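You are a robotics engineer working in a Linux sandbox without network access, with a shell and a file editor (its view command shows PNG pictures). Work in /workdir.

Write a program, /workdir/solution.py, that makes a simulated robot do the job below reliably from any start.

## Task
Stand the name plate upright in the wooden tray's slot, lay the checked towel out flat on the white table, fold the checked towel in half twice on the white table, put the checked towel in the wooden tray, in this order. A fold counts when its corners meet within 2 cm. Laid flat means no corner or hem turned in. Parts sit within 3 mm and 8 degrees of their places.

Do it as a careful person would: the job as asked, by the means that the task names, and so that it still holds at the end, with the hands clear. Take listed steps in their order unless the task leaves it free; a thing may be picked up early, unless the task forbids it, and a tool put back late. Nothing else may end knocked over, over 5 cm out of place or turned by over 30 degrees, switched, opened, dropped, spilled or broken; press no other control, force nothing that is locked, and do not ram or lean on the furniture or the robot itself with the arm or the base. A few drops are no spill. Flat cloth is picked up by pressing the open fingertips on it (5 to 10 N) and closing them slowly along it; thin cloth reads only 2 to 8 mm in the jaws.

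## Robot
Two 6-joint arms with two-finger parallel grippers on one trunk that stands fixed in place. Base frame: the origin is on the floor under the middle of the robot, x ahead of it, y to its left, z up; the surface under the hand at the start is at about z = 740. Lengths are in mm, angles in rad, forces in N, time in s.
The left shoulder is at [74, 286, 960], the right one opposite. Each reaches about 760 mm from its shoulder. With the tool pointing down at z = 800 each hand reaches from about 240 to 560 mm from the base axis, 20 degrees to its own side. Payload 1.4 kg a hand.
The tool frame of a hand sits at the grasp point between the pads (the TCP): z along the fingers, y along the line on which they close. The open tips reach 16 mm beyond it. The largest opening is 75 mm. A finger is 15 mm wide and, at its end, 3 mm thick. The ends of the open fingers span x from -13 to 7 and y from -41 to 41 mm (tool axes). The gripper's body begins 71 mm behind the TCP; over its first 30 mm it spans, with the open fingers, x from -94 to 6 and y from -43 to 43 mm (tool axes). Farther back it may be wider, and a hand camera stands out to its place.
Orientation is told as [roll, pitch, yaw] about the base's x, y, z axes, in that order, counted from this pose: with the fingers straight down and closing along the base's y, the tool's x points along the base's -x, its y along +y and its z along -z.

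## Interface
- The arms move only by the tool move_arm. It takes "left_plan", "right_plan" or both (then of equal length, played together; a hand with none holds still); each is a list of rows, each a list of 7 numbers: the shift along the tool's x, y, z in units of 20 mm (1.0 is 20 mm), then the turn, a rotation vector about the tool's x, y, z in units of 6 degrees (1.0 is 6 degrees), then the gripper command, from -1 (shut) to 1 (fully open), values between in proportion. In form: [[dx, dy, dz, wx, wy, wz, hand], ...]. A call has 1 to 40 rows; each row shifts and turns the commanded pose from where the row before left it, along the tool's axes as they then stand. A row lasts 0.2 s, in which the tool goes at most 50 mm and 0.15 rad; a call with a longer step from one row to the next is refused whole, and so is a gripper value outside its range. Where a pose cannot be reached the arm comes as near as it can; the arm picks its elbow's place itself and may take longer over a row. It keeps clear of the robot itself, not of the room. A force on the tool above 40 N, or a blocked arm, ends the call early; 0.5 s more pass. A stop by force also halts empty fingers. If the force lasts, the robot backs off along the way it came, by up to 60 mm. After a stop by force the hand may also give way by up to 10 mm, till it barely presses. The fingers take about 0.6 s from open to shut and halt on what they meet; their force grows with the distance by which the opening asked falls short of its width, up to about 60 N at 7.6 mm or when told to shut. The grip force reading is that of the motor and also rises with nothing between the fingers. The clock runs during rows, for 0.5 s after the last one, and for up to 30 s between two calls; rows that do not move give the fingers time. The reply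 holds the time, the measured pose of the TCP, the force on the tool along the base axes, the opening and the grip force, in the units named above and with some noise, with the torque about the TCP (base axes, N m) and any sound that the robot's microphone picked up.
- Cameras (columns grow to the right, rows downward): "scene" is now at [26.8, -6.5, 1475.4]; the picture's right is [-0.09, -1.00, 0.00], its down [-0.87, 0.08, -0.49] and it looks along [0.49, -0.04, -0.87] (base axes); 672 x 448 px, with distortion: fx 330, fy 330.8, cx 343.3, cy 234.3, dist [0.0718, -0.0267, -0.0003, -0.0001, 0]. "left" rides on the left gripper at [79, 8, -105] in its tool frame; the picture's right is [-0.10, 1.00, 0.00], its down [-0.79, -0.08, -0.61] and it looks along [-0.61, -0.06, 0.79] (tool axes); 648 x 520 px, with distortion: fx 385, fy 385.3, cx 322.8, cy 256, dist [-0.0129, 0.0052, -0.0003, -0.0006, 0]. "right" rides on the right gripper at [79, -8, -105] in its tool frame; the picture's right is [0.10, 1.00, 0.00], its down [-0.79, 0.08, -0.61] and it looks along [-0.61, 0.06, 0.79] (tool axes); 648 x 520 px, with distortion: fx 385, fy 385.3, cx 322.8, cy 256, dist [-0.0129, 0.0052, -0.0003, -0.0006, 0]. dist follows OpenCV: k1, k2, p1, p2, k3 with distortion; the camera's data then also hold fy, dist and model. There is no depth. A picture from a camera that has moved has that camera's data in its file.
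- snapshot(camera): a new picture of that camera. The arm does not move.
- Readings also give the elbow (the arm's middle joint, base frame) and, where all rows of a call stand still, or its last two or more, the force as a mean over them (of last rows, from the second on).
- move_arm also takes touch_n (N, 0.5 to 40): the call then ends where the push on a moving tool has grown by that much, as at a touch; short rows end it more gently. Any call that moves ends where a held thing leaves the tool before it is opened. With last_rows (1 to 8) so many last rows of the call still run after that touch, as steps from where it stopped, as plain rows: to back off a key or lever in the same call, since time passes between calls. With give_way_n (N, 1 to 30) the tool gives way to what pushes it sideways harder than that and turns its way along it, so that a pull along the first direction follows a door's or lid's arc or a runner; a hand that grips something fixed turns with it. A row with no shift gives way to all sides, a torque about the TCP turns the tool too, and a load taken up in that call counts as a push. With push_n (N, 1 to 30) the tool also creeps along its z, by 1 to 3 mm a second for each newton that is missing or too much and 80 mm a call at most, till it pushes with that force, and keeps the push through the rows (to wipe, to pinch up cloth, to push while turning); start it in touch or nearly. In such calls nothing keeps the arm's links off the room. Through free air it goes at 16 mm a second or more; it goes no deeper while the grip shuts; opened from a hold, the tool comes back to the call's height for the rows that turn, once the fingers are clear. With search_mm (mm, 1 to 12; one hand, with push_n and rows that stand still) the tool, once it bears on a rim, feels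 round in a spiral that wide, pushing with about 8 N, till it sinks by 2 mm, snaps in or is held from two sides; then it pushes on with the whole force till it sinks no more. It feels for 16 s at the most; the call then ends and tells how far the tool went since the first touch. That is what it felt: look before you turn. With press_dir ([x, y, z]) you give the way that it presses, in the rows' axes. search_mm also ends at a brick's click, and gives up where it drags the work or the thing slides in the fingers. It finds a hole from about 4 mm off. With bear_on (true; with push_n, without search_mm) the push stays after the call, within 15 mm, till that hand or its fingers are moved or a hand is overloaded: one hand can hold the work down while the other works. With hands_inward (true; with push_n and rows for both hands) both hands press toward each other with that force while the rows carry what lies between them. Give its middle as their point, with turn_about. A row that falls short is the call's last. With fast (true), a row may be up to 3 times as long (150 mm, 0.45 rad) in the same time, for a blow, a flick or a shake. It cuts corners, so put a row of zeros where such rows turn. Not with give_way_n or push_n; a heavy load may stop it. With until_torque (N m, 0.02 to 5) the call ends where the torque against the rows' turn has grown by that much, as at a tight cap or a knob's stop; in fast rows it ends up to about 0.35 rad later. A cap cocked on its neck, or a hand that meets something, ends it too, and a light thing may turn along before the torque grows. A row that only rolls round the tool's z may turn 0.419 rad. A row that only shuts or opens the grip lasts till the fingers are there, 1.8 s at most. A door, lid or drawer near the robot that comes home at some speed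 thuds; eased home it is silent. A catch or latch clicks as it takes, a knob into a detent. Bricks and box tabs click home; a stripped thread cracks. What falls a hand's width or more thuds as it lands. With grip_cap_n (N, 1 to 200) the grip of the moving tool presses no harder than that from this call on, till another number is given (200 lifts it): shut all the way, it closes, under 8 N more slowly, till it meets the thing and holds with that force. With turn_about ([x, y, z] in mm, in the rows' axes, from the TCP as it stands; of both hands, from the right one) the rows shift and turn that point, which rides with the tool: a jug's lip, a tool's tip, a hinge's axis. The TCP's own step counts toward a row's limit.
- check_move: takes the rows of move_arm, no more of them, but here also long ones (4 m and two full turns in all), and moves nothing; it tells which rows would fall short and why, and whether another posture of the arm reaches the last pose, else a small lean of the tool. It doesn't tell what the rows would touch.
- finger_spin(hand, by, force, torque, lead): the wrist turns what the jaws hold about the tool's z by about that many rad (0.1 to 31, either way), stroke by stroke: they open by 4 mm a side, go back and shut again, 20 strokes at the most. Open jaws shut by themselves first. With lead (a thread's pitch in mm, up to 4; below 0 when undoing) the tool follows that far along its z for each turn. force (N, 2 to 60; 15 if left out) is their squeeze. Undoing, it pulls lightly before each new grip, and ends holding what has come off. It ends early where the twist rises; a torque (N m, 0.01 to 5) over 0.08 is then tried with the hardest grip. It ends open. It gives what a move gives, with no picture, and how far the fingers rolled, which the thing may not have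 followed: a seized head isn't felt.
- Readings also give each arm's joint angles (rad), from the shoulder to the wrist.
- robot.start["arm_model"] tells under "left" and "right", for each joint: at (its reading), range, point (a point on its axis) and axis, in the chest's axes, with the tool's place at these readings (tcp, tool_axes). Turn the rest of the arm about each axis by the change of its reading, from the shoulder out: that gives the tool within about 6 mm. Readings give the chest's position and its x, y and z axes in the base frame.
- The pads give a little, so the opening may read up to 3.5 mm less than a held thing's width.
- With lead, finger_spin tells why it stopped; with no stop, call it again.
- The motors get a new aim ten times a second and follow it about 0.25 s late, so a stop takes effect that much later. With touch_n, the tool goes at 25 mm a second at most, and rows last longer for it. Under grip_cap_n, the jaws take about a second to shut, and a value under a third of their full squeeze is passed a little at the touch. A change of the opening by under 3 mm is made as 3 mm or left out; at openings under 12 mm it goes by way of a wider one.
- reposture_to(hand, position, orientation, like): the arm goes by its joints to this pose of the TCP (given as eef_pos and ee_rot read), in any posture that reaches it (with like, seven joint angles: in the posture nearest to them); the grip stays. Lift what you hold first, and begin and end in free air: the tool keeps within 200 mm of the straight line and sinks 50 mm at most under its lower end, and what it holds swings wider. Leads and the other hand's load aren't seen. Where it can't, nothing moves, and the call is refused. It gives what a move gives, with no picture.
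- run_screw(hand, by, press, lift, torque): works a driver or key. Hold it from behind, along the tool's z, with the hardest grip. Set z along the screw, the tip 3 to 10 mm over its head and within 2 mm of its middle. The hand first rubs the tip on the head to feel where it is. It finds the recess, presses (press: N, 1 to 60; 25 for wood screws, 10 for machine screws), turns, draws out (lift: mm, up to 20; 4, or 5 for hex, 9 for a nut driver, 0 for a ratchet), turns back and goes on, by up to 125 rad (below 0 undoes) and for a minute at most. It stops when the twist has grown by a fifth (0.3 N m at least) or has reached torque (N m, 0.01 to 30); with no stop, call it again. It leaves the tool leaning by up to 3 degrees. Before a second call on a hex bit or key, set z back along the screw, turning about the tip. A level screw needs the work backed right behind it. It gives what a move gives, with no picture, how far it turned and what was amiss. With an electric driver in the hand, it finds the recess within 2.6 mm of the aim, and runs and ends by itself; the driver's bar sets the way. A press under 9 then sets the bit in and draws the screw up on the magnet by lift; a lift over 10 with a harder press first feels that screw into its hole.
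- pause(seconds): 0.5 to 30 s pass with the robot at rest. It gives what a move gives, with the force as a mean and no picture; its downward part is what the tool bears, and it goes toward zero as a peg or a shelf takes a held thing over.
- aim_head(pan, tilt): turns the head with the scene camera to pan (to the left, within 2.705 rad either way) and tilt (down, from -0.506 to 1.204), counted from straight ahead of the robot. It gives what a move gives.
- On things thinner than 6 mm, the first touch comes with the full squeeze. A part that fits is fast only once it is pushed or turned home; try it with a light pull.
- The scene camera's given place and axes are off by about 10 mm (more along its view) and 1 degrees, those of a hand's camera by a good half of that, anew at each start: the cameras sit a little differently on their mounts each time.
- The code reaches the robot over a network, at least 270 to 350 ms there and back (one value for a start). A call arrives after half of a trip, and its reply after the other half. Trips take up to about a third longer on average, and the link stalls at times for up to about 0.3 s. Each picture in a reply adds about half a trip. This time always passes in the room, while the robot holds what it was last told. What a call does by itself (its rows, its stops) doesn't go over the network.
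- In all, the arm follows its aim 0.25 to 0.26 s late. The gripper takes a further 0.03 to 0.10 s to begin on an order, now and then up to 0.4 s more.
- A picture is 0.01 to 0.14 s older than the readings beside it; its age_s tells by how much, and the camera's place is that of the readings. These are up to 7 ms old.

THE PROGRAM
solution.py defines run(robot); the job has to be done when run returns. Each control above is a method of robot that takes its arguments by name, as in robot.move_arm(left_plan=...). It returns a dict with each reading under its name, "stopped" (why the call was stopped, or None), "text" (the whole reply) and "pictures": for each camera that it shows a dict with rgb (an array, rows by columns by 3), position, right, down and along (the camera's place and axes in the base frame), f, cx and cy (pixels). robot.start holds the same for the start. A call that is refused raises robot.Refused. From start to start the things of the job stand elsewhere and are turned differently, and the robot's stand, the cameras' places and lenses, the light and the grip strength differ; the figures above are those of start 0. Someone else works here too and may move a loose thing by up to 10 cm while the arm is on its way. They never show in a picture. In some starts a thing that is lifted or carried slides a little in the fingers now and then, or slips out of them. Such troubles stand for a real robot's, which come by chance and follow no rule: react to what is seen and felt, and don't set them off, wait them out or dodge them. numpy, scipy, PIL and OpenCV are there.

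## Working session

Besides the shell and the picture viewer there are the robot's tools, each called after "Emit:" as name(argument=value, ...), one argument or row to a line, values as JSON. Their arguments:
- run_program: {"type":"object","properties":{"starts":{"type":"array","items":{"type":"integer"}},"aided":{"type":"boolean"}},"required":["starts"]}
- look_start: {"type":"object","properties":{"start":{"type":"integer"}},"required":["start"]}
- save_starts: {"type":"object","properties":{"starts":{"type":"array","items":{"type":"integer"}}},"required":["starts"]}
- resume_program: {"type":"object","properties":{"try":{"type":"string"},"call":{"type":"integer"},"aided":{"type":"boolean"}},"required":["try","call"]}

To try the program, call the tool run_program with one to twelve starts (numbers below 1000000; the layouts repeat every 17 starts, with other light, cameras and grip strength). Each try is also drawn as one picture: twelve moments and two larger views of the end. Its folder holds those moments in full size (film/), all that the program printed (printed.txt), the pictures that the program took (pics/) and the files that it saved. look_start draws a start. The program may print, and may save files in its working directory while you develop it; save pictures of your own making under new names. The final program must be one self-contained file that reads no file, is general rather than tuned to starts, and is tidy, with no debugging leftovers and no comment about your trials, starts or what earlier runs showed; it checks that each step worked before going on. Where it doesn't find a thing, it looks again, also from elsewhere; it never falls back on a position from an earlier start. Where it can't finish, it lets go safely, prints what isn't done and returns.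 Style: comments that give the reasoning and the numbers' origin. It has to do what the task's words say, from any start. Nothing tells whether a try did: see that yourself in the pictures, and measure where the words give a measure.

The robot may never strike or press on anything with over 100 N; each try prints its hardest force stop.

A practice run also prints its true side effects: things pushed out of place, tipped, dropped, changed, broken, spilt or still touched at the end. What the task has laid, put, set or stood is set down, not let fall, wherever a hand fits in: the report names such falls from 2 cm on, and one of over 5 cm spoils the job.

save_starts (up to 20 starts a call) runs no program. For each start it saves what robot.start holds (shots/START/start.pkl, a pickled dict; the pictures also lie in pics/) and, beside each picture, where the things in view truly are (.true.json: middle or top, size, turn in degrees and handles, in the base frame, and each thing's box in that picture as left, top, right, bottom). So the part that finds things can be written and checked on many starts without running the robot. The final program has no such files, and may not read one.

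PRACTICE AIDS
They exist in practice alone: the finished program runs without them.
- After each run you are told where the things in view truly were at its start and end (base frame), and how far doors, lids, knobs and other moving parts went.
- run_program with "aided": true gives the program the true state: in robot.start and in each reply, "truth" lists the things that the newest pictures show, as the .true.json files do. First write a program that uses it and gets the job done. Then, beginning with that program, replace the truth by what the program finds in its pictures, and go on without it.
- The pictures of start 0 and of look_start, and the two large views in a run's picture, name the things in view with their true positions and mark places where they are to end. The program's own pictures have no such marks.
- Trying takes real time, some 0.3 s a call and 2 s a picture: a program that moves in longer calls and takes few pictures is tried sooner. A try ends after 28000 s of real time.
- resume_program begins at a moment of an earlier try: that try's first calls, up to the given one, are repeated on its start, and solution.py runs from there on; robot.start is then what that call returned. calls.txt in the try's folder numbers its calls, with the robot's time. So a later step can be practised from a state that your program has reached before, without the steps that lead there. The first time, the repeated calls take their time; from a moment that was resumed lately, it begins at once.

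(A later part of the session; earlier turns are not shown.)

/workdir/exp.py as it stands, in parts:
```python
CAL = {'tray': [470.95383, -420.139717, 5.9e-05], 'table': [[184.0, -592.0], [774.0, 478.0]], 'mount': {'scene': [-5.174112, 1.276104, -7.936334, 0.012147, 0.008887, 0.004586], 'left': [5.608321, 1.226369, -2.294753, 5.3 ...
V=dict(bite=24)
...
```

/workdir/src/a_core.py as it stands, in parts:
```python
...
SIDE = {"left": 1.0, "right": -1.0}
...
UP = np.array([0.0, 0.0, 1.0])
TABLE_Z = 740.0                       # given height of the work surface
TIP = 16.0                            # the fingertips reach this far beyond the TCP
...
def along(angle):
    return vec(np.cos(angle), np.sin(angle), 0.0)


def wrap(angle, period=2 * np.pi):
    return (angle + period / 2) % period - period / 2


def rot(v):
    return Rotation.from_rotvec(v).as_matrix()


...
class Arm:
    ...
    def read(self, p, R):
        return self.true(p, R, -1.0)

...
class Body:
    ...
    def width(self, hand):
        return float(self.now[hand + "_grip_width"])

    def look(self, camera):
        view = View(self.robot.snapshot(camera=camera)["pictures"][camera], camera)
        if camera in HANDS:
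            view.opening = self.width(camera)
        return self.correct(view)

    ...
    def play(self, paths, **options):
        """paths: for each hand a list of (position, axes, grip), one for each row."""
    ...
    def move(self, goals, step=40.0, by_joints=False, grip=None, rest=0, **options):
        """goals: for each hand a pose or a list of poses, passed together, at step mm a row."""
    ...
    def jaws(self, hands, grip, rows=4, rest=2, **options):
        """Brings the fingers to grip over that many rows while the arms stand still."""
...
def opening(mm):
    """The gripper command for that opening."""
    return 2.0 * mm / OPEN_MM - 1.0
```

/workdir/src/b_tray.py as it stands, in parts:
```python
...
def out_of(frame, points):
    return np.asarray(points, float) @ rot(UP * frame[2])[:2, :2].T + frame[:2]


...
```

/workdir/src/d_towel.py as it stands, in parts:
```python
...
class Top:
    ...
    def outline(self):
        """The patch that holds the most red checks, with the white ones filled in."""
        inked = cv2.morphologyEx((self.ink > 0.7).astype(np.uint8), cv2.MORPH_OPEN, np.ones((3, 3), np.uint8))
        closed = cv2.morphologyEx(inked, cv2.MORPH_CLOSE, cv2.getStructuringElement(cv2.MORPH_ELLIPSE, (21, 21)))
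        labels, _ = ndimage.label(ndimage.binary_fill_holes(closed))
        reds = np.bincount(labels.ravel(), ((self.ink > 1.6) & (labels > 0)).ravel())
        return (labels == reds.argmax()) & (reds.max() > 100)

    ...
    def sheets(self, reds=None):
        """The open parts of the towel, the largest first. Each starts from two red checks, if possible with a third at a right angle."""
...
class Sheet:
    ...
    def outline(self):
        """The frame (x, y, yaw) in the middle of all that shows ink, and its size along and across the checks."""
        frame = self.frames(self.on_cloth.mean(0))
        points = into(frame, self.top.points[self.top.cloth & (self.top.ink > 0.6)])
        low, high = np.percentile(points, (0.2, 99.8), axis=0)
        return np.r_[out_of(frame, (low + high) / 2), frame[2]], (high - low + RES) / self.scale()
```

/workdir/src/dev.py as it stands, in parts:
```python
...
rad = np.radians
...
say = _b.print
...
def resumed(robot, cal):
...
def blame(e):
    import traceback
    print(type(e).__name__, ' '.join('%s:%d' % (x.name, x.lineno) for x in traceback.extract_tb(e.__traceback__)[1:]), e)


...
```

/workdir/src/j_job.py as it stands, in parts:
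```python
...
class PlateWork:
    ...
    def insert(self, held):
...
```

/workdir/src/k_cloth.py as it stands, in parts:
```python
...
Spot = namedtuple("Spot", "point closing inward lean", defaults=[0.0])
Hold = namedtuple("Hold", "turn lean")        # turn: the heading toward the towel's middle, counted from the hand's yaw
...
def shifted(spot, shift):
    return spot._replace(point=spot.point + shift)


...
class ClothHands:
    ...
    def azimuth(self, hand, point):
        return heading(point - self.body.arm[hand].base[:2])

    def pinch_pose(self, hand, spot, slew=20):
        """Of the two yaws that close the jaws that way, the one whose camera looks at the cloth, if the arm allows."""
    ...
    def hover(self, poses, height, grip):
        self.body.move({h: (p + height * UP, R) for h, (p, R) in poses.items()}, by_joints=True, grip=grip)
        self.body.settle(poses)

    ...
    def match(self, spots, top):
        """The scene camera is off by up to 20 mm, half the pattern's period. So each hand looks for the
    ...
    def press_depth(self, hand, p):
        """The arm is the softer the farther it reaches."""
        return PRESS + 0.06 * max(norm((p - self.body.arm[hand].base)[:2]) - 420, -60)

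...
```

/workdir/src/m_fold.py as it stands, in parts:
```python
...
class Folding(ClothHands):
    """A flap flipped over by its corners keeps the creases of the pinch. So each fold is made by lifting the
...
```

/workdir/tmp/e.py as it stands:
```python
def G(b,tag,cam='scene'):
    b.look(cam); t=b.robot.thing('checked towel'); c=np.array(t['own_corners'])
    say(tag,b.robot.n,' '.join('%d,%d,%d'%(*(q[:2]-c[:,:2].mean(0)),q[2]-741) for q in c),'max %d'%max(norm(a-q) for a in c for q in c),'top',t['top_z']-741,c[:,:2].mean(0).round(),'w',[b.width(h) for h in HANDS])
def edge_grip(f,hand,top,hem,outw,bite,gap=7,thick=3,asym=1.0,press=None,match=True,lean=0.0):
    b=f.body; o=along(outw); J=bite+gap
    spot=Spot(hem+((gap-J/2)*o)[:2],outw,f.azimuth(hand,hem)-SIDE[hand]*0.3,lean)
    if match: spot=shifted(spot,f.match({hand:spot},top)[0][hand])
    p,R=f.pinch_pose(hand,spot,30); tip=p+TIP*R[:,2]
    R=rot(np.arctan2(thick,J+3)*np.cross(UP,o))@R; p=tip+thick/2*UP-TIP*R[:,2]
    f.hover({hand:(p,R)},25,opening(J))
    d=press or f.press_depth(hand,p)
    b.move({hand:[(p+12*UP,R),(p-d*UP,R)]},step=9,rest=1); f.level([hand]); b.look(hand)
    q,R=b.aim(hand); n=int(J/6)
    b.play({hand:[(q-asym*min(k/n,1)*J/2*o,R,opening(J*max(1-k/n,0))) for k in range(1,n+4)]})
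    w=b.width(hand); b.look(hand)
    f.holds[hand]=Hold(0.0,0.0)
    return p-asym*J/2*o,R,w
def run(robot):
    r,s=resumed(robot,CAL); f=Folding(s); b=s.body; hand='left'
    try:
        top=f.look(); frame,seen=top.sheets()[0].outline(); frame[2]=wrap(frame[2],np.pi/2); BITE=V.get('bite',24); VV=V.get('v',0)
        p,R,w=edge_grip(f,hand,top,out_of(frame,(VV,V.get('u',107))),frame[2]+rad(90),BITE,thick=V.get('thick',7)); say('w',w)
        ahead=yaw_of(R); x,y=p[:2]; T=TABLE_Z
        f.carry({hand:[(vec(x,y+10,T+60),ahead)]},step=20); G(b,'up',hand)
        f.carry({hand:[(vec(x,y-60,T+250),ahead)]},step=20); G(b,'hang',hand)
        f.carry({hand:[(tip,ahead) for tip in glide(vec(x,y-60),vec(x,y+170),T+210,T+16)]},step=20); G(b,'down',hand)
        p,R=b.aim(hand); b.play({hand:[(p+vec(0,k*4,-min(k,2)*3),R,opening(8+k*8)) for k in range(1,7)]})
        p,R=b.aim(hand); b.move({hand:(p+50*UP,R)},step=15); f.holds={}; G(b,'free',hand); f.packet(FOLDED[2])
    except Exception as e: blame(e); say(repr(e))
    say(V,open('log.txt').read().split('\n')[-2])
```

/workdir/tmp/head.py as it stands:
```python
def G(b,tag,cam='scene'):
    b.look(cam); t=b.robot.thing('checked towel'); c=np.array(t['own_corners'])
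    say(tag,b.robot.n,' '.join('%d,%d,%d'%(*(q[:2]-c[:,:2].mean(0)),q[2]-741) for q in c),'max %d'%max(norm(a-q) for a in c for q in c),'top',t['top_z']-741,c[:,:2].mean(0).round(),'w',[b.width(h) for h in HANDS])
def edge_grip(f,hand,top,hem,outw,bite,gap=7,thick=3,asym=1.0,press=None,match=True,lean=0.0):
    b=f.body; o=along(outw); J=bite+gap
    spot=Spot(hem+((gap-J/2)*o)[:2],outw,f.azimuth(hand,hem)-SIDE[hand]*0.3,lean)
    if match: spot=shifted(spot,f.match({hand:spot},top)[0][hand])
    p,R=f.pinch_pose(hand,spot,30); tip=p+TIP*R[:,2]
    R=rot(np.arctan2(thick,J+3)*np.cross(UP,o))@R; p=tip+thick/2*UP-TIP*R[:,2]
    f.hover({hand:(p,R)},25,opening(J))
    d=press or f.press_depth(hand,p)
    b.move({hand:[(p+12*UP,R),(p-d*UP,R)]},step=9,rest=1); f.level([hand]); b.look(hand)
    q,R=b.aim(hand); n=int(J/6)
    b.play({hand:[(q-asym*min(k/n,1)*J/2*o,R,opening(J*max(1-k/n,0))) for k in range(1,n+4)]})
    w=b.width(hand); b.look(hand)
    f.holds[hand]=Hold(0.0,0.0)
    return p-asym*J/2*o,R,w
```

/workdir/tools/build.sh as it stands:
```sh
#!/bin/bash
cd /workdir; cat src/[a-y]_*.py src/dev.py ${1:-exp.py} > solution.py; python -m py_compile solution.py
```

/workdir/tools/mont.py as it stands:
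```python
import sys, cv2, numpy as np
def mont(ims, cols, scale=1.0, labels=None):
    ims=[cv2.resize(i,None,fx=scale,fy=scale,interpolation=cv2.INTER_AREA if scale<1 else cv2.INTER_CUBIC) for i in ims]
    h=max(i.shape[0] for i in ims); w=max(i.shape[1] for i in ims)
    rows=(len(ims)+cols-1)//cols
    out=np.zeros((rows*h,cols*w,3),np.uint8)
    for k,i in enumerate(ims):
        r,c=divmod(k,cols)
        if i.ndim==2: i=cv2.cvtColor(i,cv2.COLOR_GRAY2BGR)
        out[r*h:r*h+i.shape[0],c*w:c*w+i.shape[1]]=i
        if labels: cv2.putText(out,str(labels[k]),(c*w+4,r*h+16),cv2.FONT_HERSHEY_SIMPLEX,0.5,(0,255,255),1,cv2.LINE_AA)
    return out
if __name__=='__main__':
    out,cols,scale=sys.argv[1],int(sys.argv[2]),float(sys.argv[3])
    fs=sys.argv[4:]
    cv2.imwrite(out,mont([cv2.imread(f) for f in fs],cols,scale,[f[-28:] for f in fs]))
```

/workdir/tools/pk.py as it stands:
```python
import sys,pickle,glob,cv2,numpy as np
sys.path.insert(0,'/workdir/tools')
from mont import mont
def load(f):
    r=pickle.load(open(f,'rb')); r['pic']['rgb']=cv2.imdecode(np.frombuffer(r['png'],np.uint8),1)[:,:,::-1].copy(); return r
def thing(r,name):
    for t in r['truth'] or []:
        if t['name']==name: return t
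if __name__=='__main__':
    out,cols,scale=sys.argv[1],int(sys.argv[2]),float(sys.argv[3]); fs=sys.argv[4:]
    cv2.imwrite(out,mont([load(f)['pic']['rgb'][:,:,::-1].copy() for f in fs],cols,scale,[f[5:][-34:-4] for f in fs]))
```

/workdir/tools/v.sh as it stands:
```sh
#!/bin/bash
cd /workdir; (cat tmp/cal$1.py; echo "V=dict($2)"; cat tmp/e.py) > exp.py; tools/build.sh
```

View /workdir/tmp/a.png

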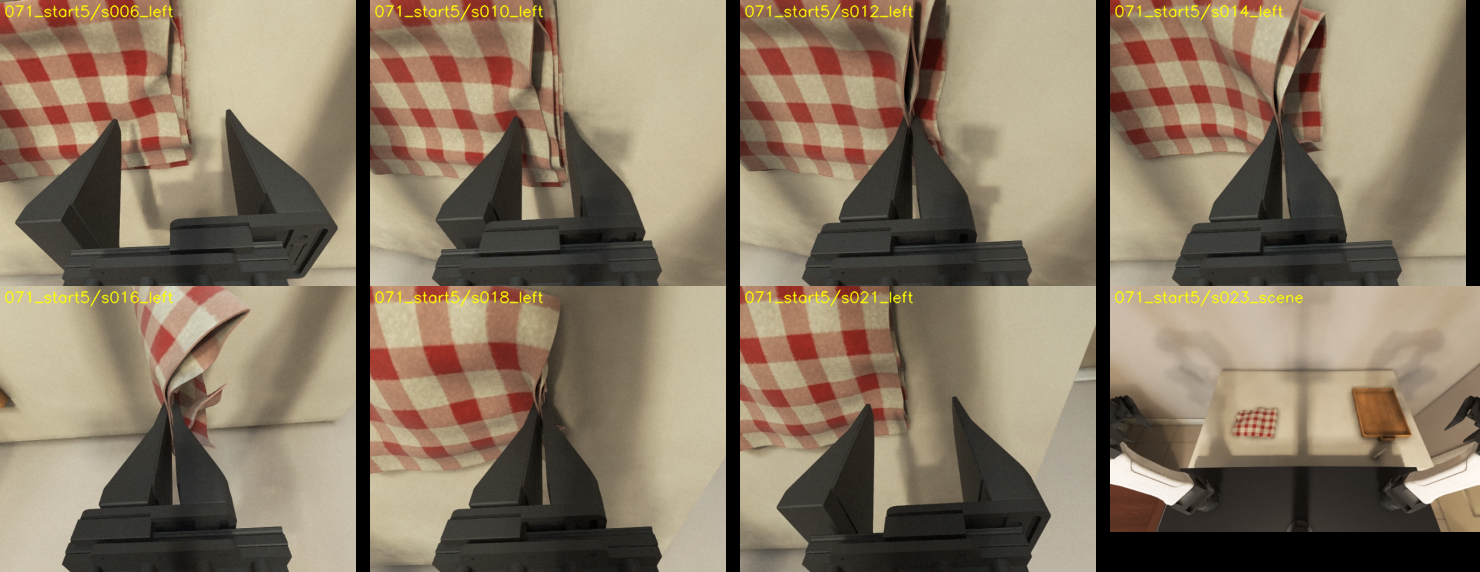

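```bash
cd /workdir
python - <<'E'
s=open('/workdir/tmp/head.py').read()
s=s[:s.index('def edge_grip')]+'''def edge_grip(f,hand,top,hem,outw,bite,gap=7,thick=3,until=14,press=None,match=True,lean=0.0,feel=False,rate=5,pics=False):
    b=f.body; o=along(outw); J=bite+gap
    spot=Spot(hem,outw,f.azimuth(hand,hem)-SIDE[hand]*0.3,lean)
    if match: spot=shifted(spot,f.match({hand:spot},top)[0][hand])
    p,R0=f.pinch_pose(hand,spot,30); pin=p+TIP*R0[:,2]-bite*o
    def pose(w,h,down,extra=0.0):
        R=rot((np.arcsin(h/(max(w,until)+3))+extra)*np.cross(UP,o))@R0
        y=R[:,1]*np.sign(R[:,1]@o)
        return pin+(h-down)*UP+w/2*y-TIP*R[:,2],R
    def tips():
        p,R=b.pose(hand); y=R[:,1]*np.sign(R[:,1]@o); w=b.width(hand); t=p+TIP*R[:,2]
        return np.array([(t-w/2*y)[2]-TABLE_Z,(t+(w/2+3)*y)[2]-TABLE_Z,np.degrees(-y[2])])
    f.hover({hand:pose(J,thick,0)},25,opening(J))
    d=press or f.press_depth(hand,p)
    if feel:
        b.move({hand:[pose(J,thick,-10,0.12),pose(J,thick,d,0.12)]},step=9,rest=1); a=tips()
        b.move({hand:pose(J,thick,d,-0.12)},step=9,rest=1); c=tips(); say('feel',a,c,'thick %.1f'%(c[0]-a[1]))
    b.move({hand:[pose(J,thick,-10)]*(not feel)+[pose(J,thick,d)]},step=9,rest=1); t0=tips()
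    if pics: b.look(hand)
    ws=list(np.arange(J-rate,0,-rate))+[0,0,0]
    if pics:
        for w in ws[:-2]:
            b.play({hand:[(*pose(w,thick,d),opening(w))]}); say(w,b.width(hand),b.now[hand+'_grip_force'],tips()); b.look(hand)
    else: b.play({hand:[(*pose(w,thick,d),opening(w)) for w in ws]})
    w=b.width(hand); say('tips',t0,tips())
    f.holds[hand]=Hold(0.0,0.0)
    return pin-TIP*R0[:,2],R0,w
'''
open('/workdir/tmp/head.py','w').write(s)
open('/workdir/tmp/e.py','w').write(s+'''def run(robot):
    r,s=resumed(robot,CAL); f=Folding(s); b=s.body
    try:
        for hand,u,v,turn,kw in V['tests']:
            top=f.look(); frame,seen=top.sheets()[0].outline(); frame[2]=wrap(frame[2],np.pi/2)
            p,R,w=edge_grip(f,hand,top,out_of(frame,(v,u)),frame[2]+rad(turn),**kw)
            b.move({hand:(p+70*UP,R)},step=14,rest=1); say(hand,u,v,kw,w,b.width(hand)); G(b,'up',hand)
            if V.get('last'): break
            b.move({hand:(p+12*UP,R)},step=14); b.jaws([hand],opening(50)); b.move({hand:(p+40*UP,R)},step=14); f.holds={}; G(b,'free',hand)
    except Exception as e: blame(e); say(repr(e))
''')
E
tools/v.sh 57_5 "last=1,tests=[('left',107,0,90,dict(bite=24,thick=7,feel=True,pics=True))]"
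```

```text
(no output)
```

Emit:
resume_program(
  try="070_start5",
  call=176,
  aided=true,
)

```text
start 5: the program ran to its end; ended at 412 s after 27 calls; force stops 0; side effects: linen towel is still touched; picture: runs/072_start5/film.png
truly, at the start (base frame, mm): name plate middle [238.0, -357.0, 768.0], turned -58.0 degrees; checked towel middle [447.0, 238.0, 759.0], its own corners [[408.0, 245.0, 741.0], [339.0, 164.0, 770.0], [445.0, 144.0, 741.0], [608.0, 287.0, 741.0]], 30% lying open; white table top [480.0, -55.0, 740.0], turned -90.0 degrees; linen tray top [470.0, -420.0, 746.0], turned -90.0 degrees; wooden tray middle [461.0, -420.0, 755.0], turned -90.0 degrees
truly, at the end (base frame, mm): name plate middle [238.0, -357.0, 768.0], turned -58.0 degrees; checked towel middle [416.0, 64.0, 757.0], its own corners [[481.0, 154.0, 810.0], [482.0, 152.0, 813.0], [490.0, 173.0, 741.0], [488.0, 156.0, 798.0]], 26% lying open; white table top [480.0, -55.0, 740.0], turned -90.0 degrees; linen tray top [470.0, -420.0, 746.0], turned -90.0 degrees; wooden tray middle [461.0, -420.0, 755.0], turned -90.0 degrees
feel [11.1 -0.  18.7] [4.6 1.1 5.9] thick 4.6
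26 25.7 0.0 [ 7.8  0.7 14.2]
21 21.1 0.2 [ 7.5  0.4 16.8]
16 16.0 0.0 [ 7.4  0.2 21.7]
11 13.3 2.1 [ 6.4 -0.5 24.2]
6 7.0 9.1 [ 5.4  1.2 24.4]
1 7.0 8.7 [ 5.8  1.6 24.4]
0 7.0 8.2 [ 5.9  1.7 24.4]
tips [ 7.8  0.6 12.2] [ 5.9  1.7 24.4]
left 107 0 {'bite': 24, 'thick': 7, 'feel': True, 'pics': True} 7.0 2.7
up 27 -4,-4,69 -3,-6,72 4,14,0 2,-2,57 max 75 top 82.0 [485. 159.] w [2.7, 56.2]
```

```bash
cd /workdir; cat > tools/crop.py <<'E'
"""crop.py out cols scale files: the region round the fingertips of hand pictures"""
import sys; sys.path.insert(0,'/workdir/tools')
from pk import *
out,cols,scale=sys.argv[1],int(sys.argv[2]),float(sys.argv[3]); fs=[f for f in sys.argv[4:] if 'scene' not in f]
cv2.imwrite(out,mont([load(f)['pic']['rgb'][40:340,170:490,::-1].copy() for f in fs],cols,scale,[f[5:8]+f[-15:-4] for f in fs]))
E
python tools/crop.py tmp/a.png 5 1.0 $(ls runs/072_start5/s*.pkl | tail -n +4)
```

```text
(no output)
```

View /workdir/tmp/a.png

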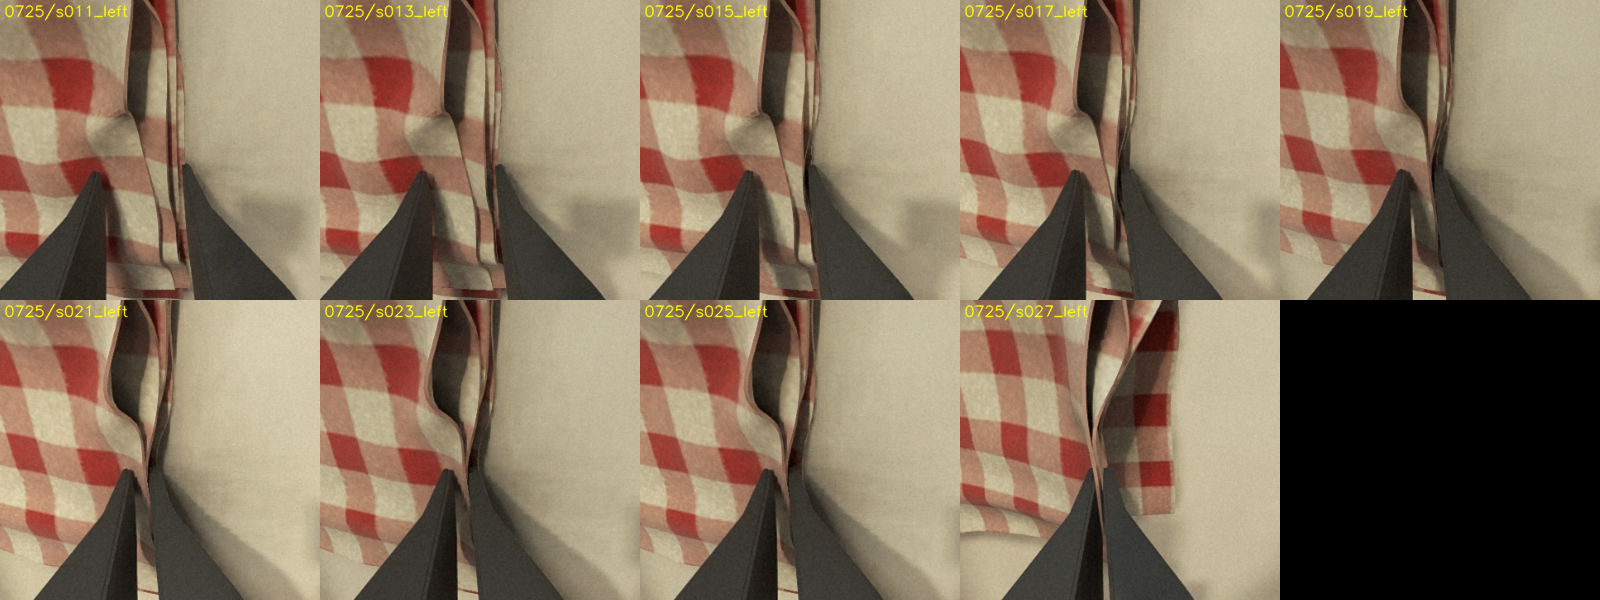

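```bash
cd /workdir; tools/v.sh 57_5 "last=1,tests=[('left',110,0,90,dict(bite=27,gap=10,thick=4.6,until=27,pics=True))]"
```

```text
(no output)
```

Emit:
resume_program(
  try="070_start5",
  call=176,
  aided=true,
)

```text
start 5: the program ran to its end; ended at 409 s after 27 calls; force stops 0; side effects: linen towel is still touched; picture: runs/073_start5/film.png
truly, at the start (base frame, mm): name plate middle [238.0, -357.0, 768.0], turned -58.0 degrees; checked towel middle [447.0, 238.0, 759.0], its own corners [[408.0, 245.0, 741.0], [339.0, 164.0, 770.0], [445.0, 144.0, 741.0], [608.0, 287.0, 741.0]], 30% lying open; white table top [480.0, -55.0, 740.0], turned -90.0 degrees; linen tray top [470.0, -420.0, 746.0], turned -90.0 degrees; wooden tray middle [461.0, -420.0, 755.0], turned -90.0 degrees
truly, at the end (base frame, mm): name plate middle [238.0, -357.0, 768.0], turned -58.0 degrees; checked towel middle [411.0, 69.0, 760.0], its own corners [[476.0, 155.0, 813.0], [479.0, 148.0, 816.0], [466.0, 170.0, 795.0], [481.0, 160.0, 803.0]], 23% lying open; white table top [480.0, -55.0, 740.0], turned -90.0 degrees; linen tray top [470.0, -420.0, 746.0], turned -90.0 degrees; wooden tray middle [461.0, -420.0, 755.0], turned -90.0 degrees
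32 32.0 0.9 [ 4.  -0.2  6.9]
27 26.5 0.2 [ 4.2 -0.   8.3]
22 21.1 2.4 [3.8 0.2 8.5]
17 16.4 1.0 [5.8 2.8 8.7]
12 12.1 4.9 [4.2 1.9 8.8]
7 6.6 1.2 [5.8 4.2 9.9]
2 4.3 13.5 [4.1 2.9 9.5]
0 3.5 54.8 [4.1 3.  9.3]
tips [ 4.1 -0.3  6.4] [4.1 3.  9.3]
left 110 0 {'bite': 27, 'gap': 10, 'thick': 4.6, 'until': 27, 'pics': True} 3.5 3.5
up 27 0,-3,72 3,-10,75 -9,11,54 5,1,62 max 33 top 81.0 [476. 158.] w [3.5, 56.2]
```

```bash
cd /workdir; python tools/crop.py tmp/a.png 5 1.0 $(ls runs/073_start5/s*.pkl | tail -n +4)
```

```text
(no output)
```

```bash
cd /workdir; ls; wc -l src/*.py
```

```text
__pycache__
core0.py
exp.py
exp_cloth.py
exp_plate.py
expc.py
pics
runs
shots
solution.py
src
start0
tmp
tools
   391 src/a_core.py
   163 src/b_tray.py
   154 src/c_plate.py
   268 src/d_towel.py
    91 src/dev.py
   311 src/j_job.py
   262 src/k_cloth.py
   270 src/l_flat.py
    70 src/m_fold.py
  1980 total
```

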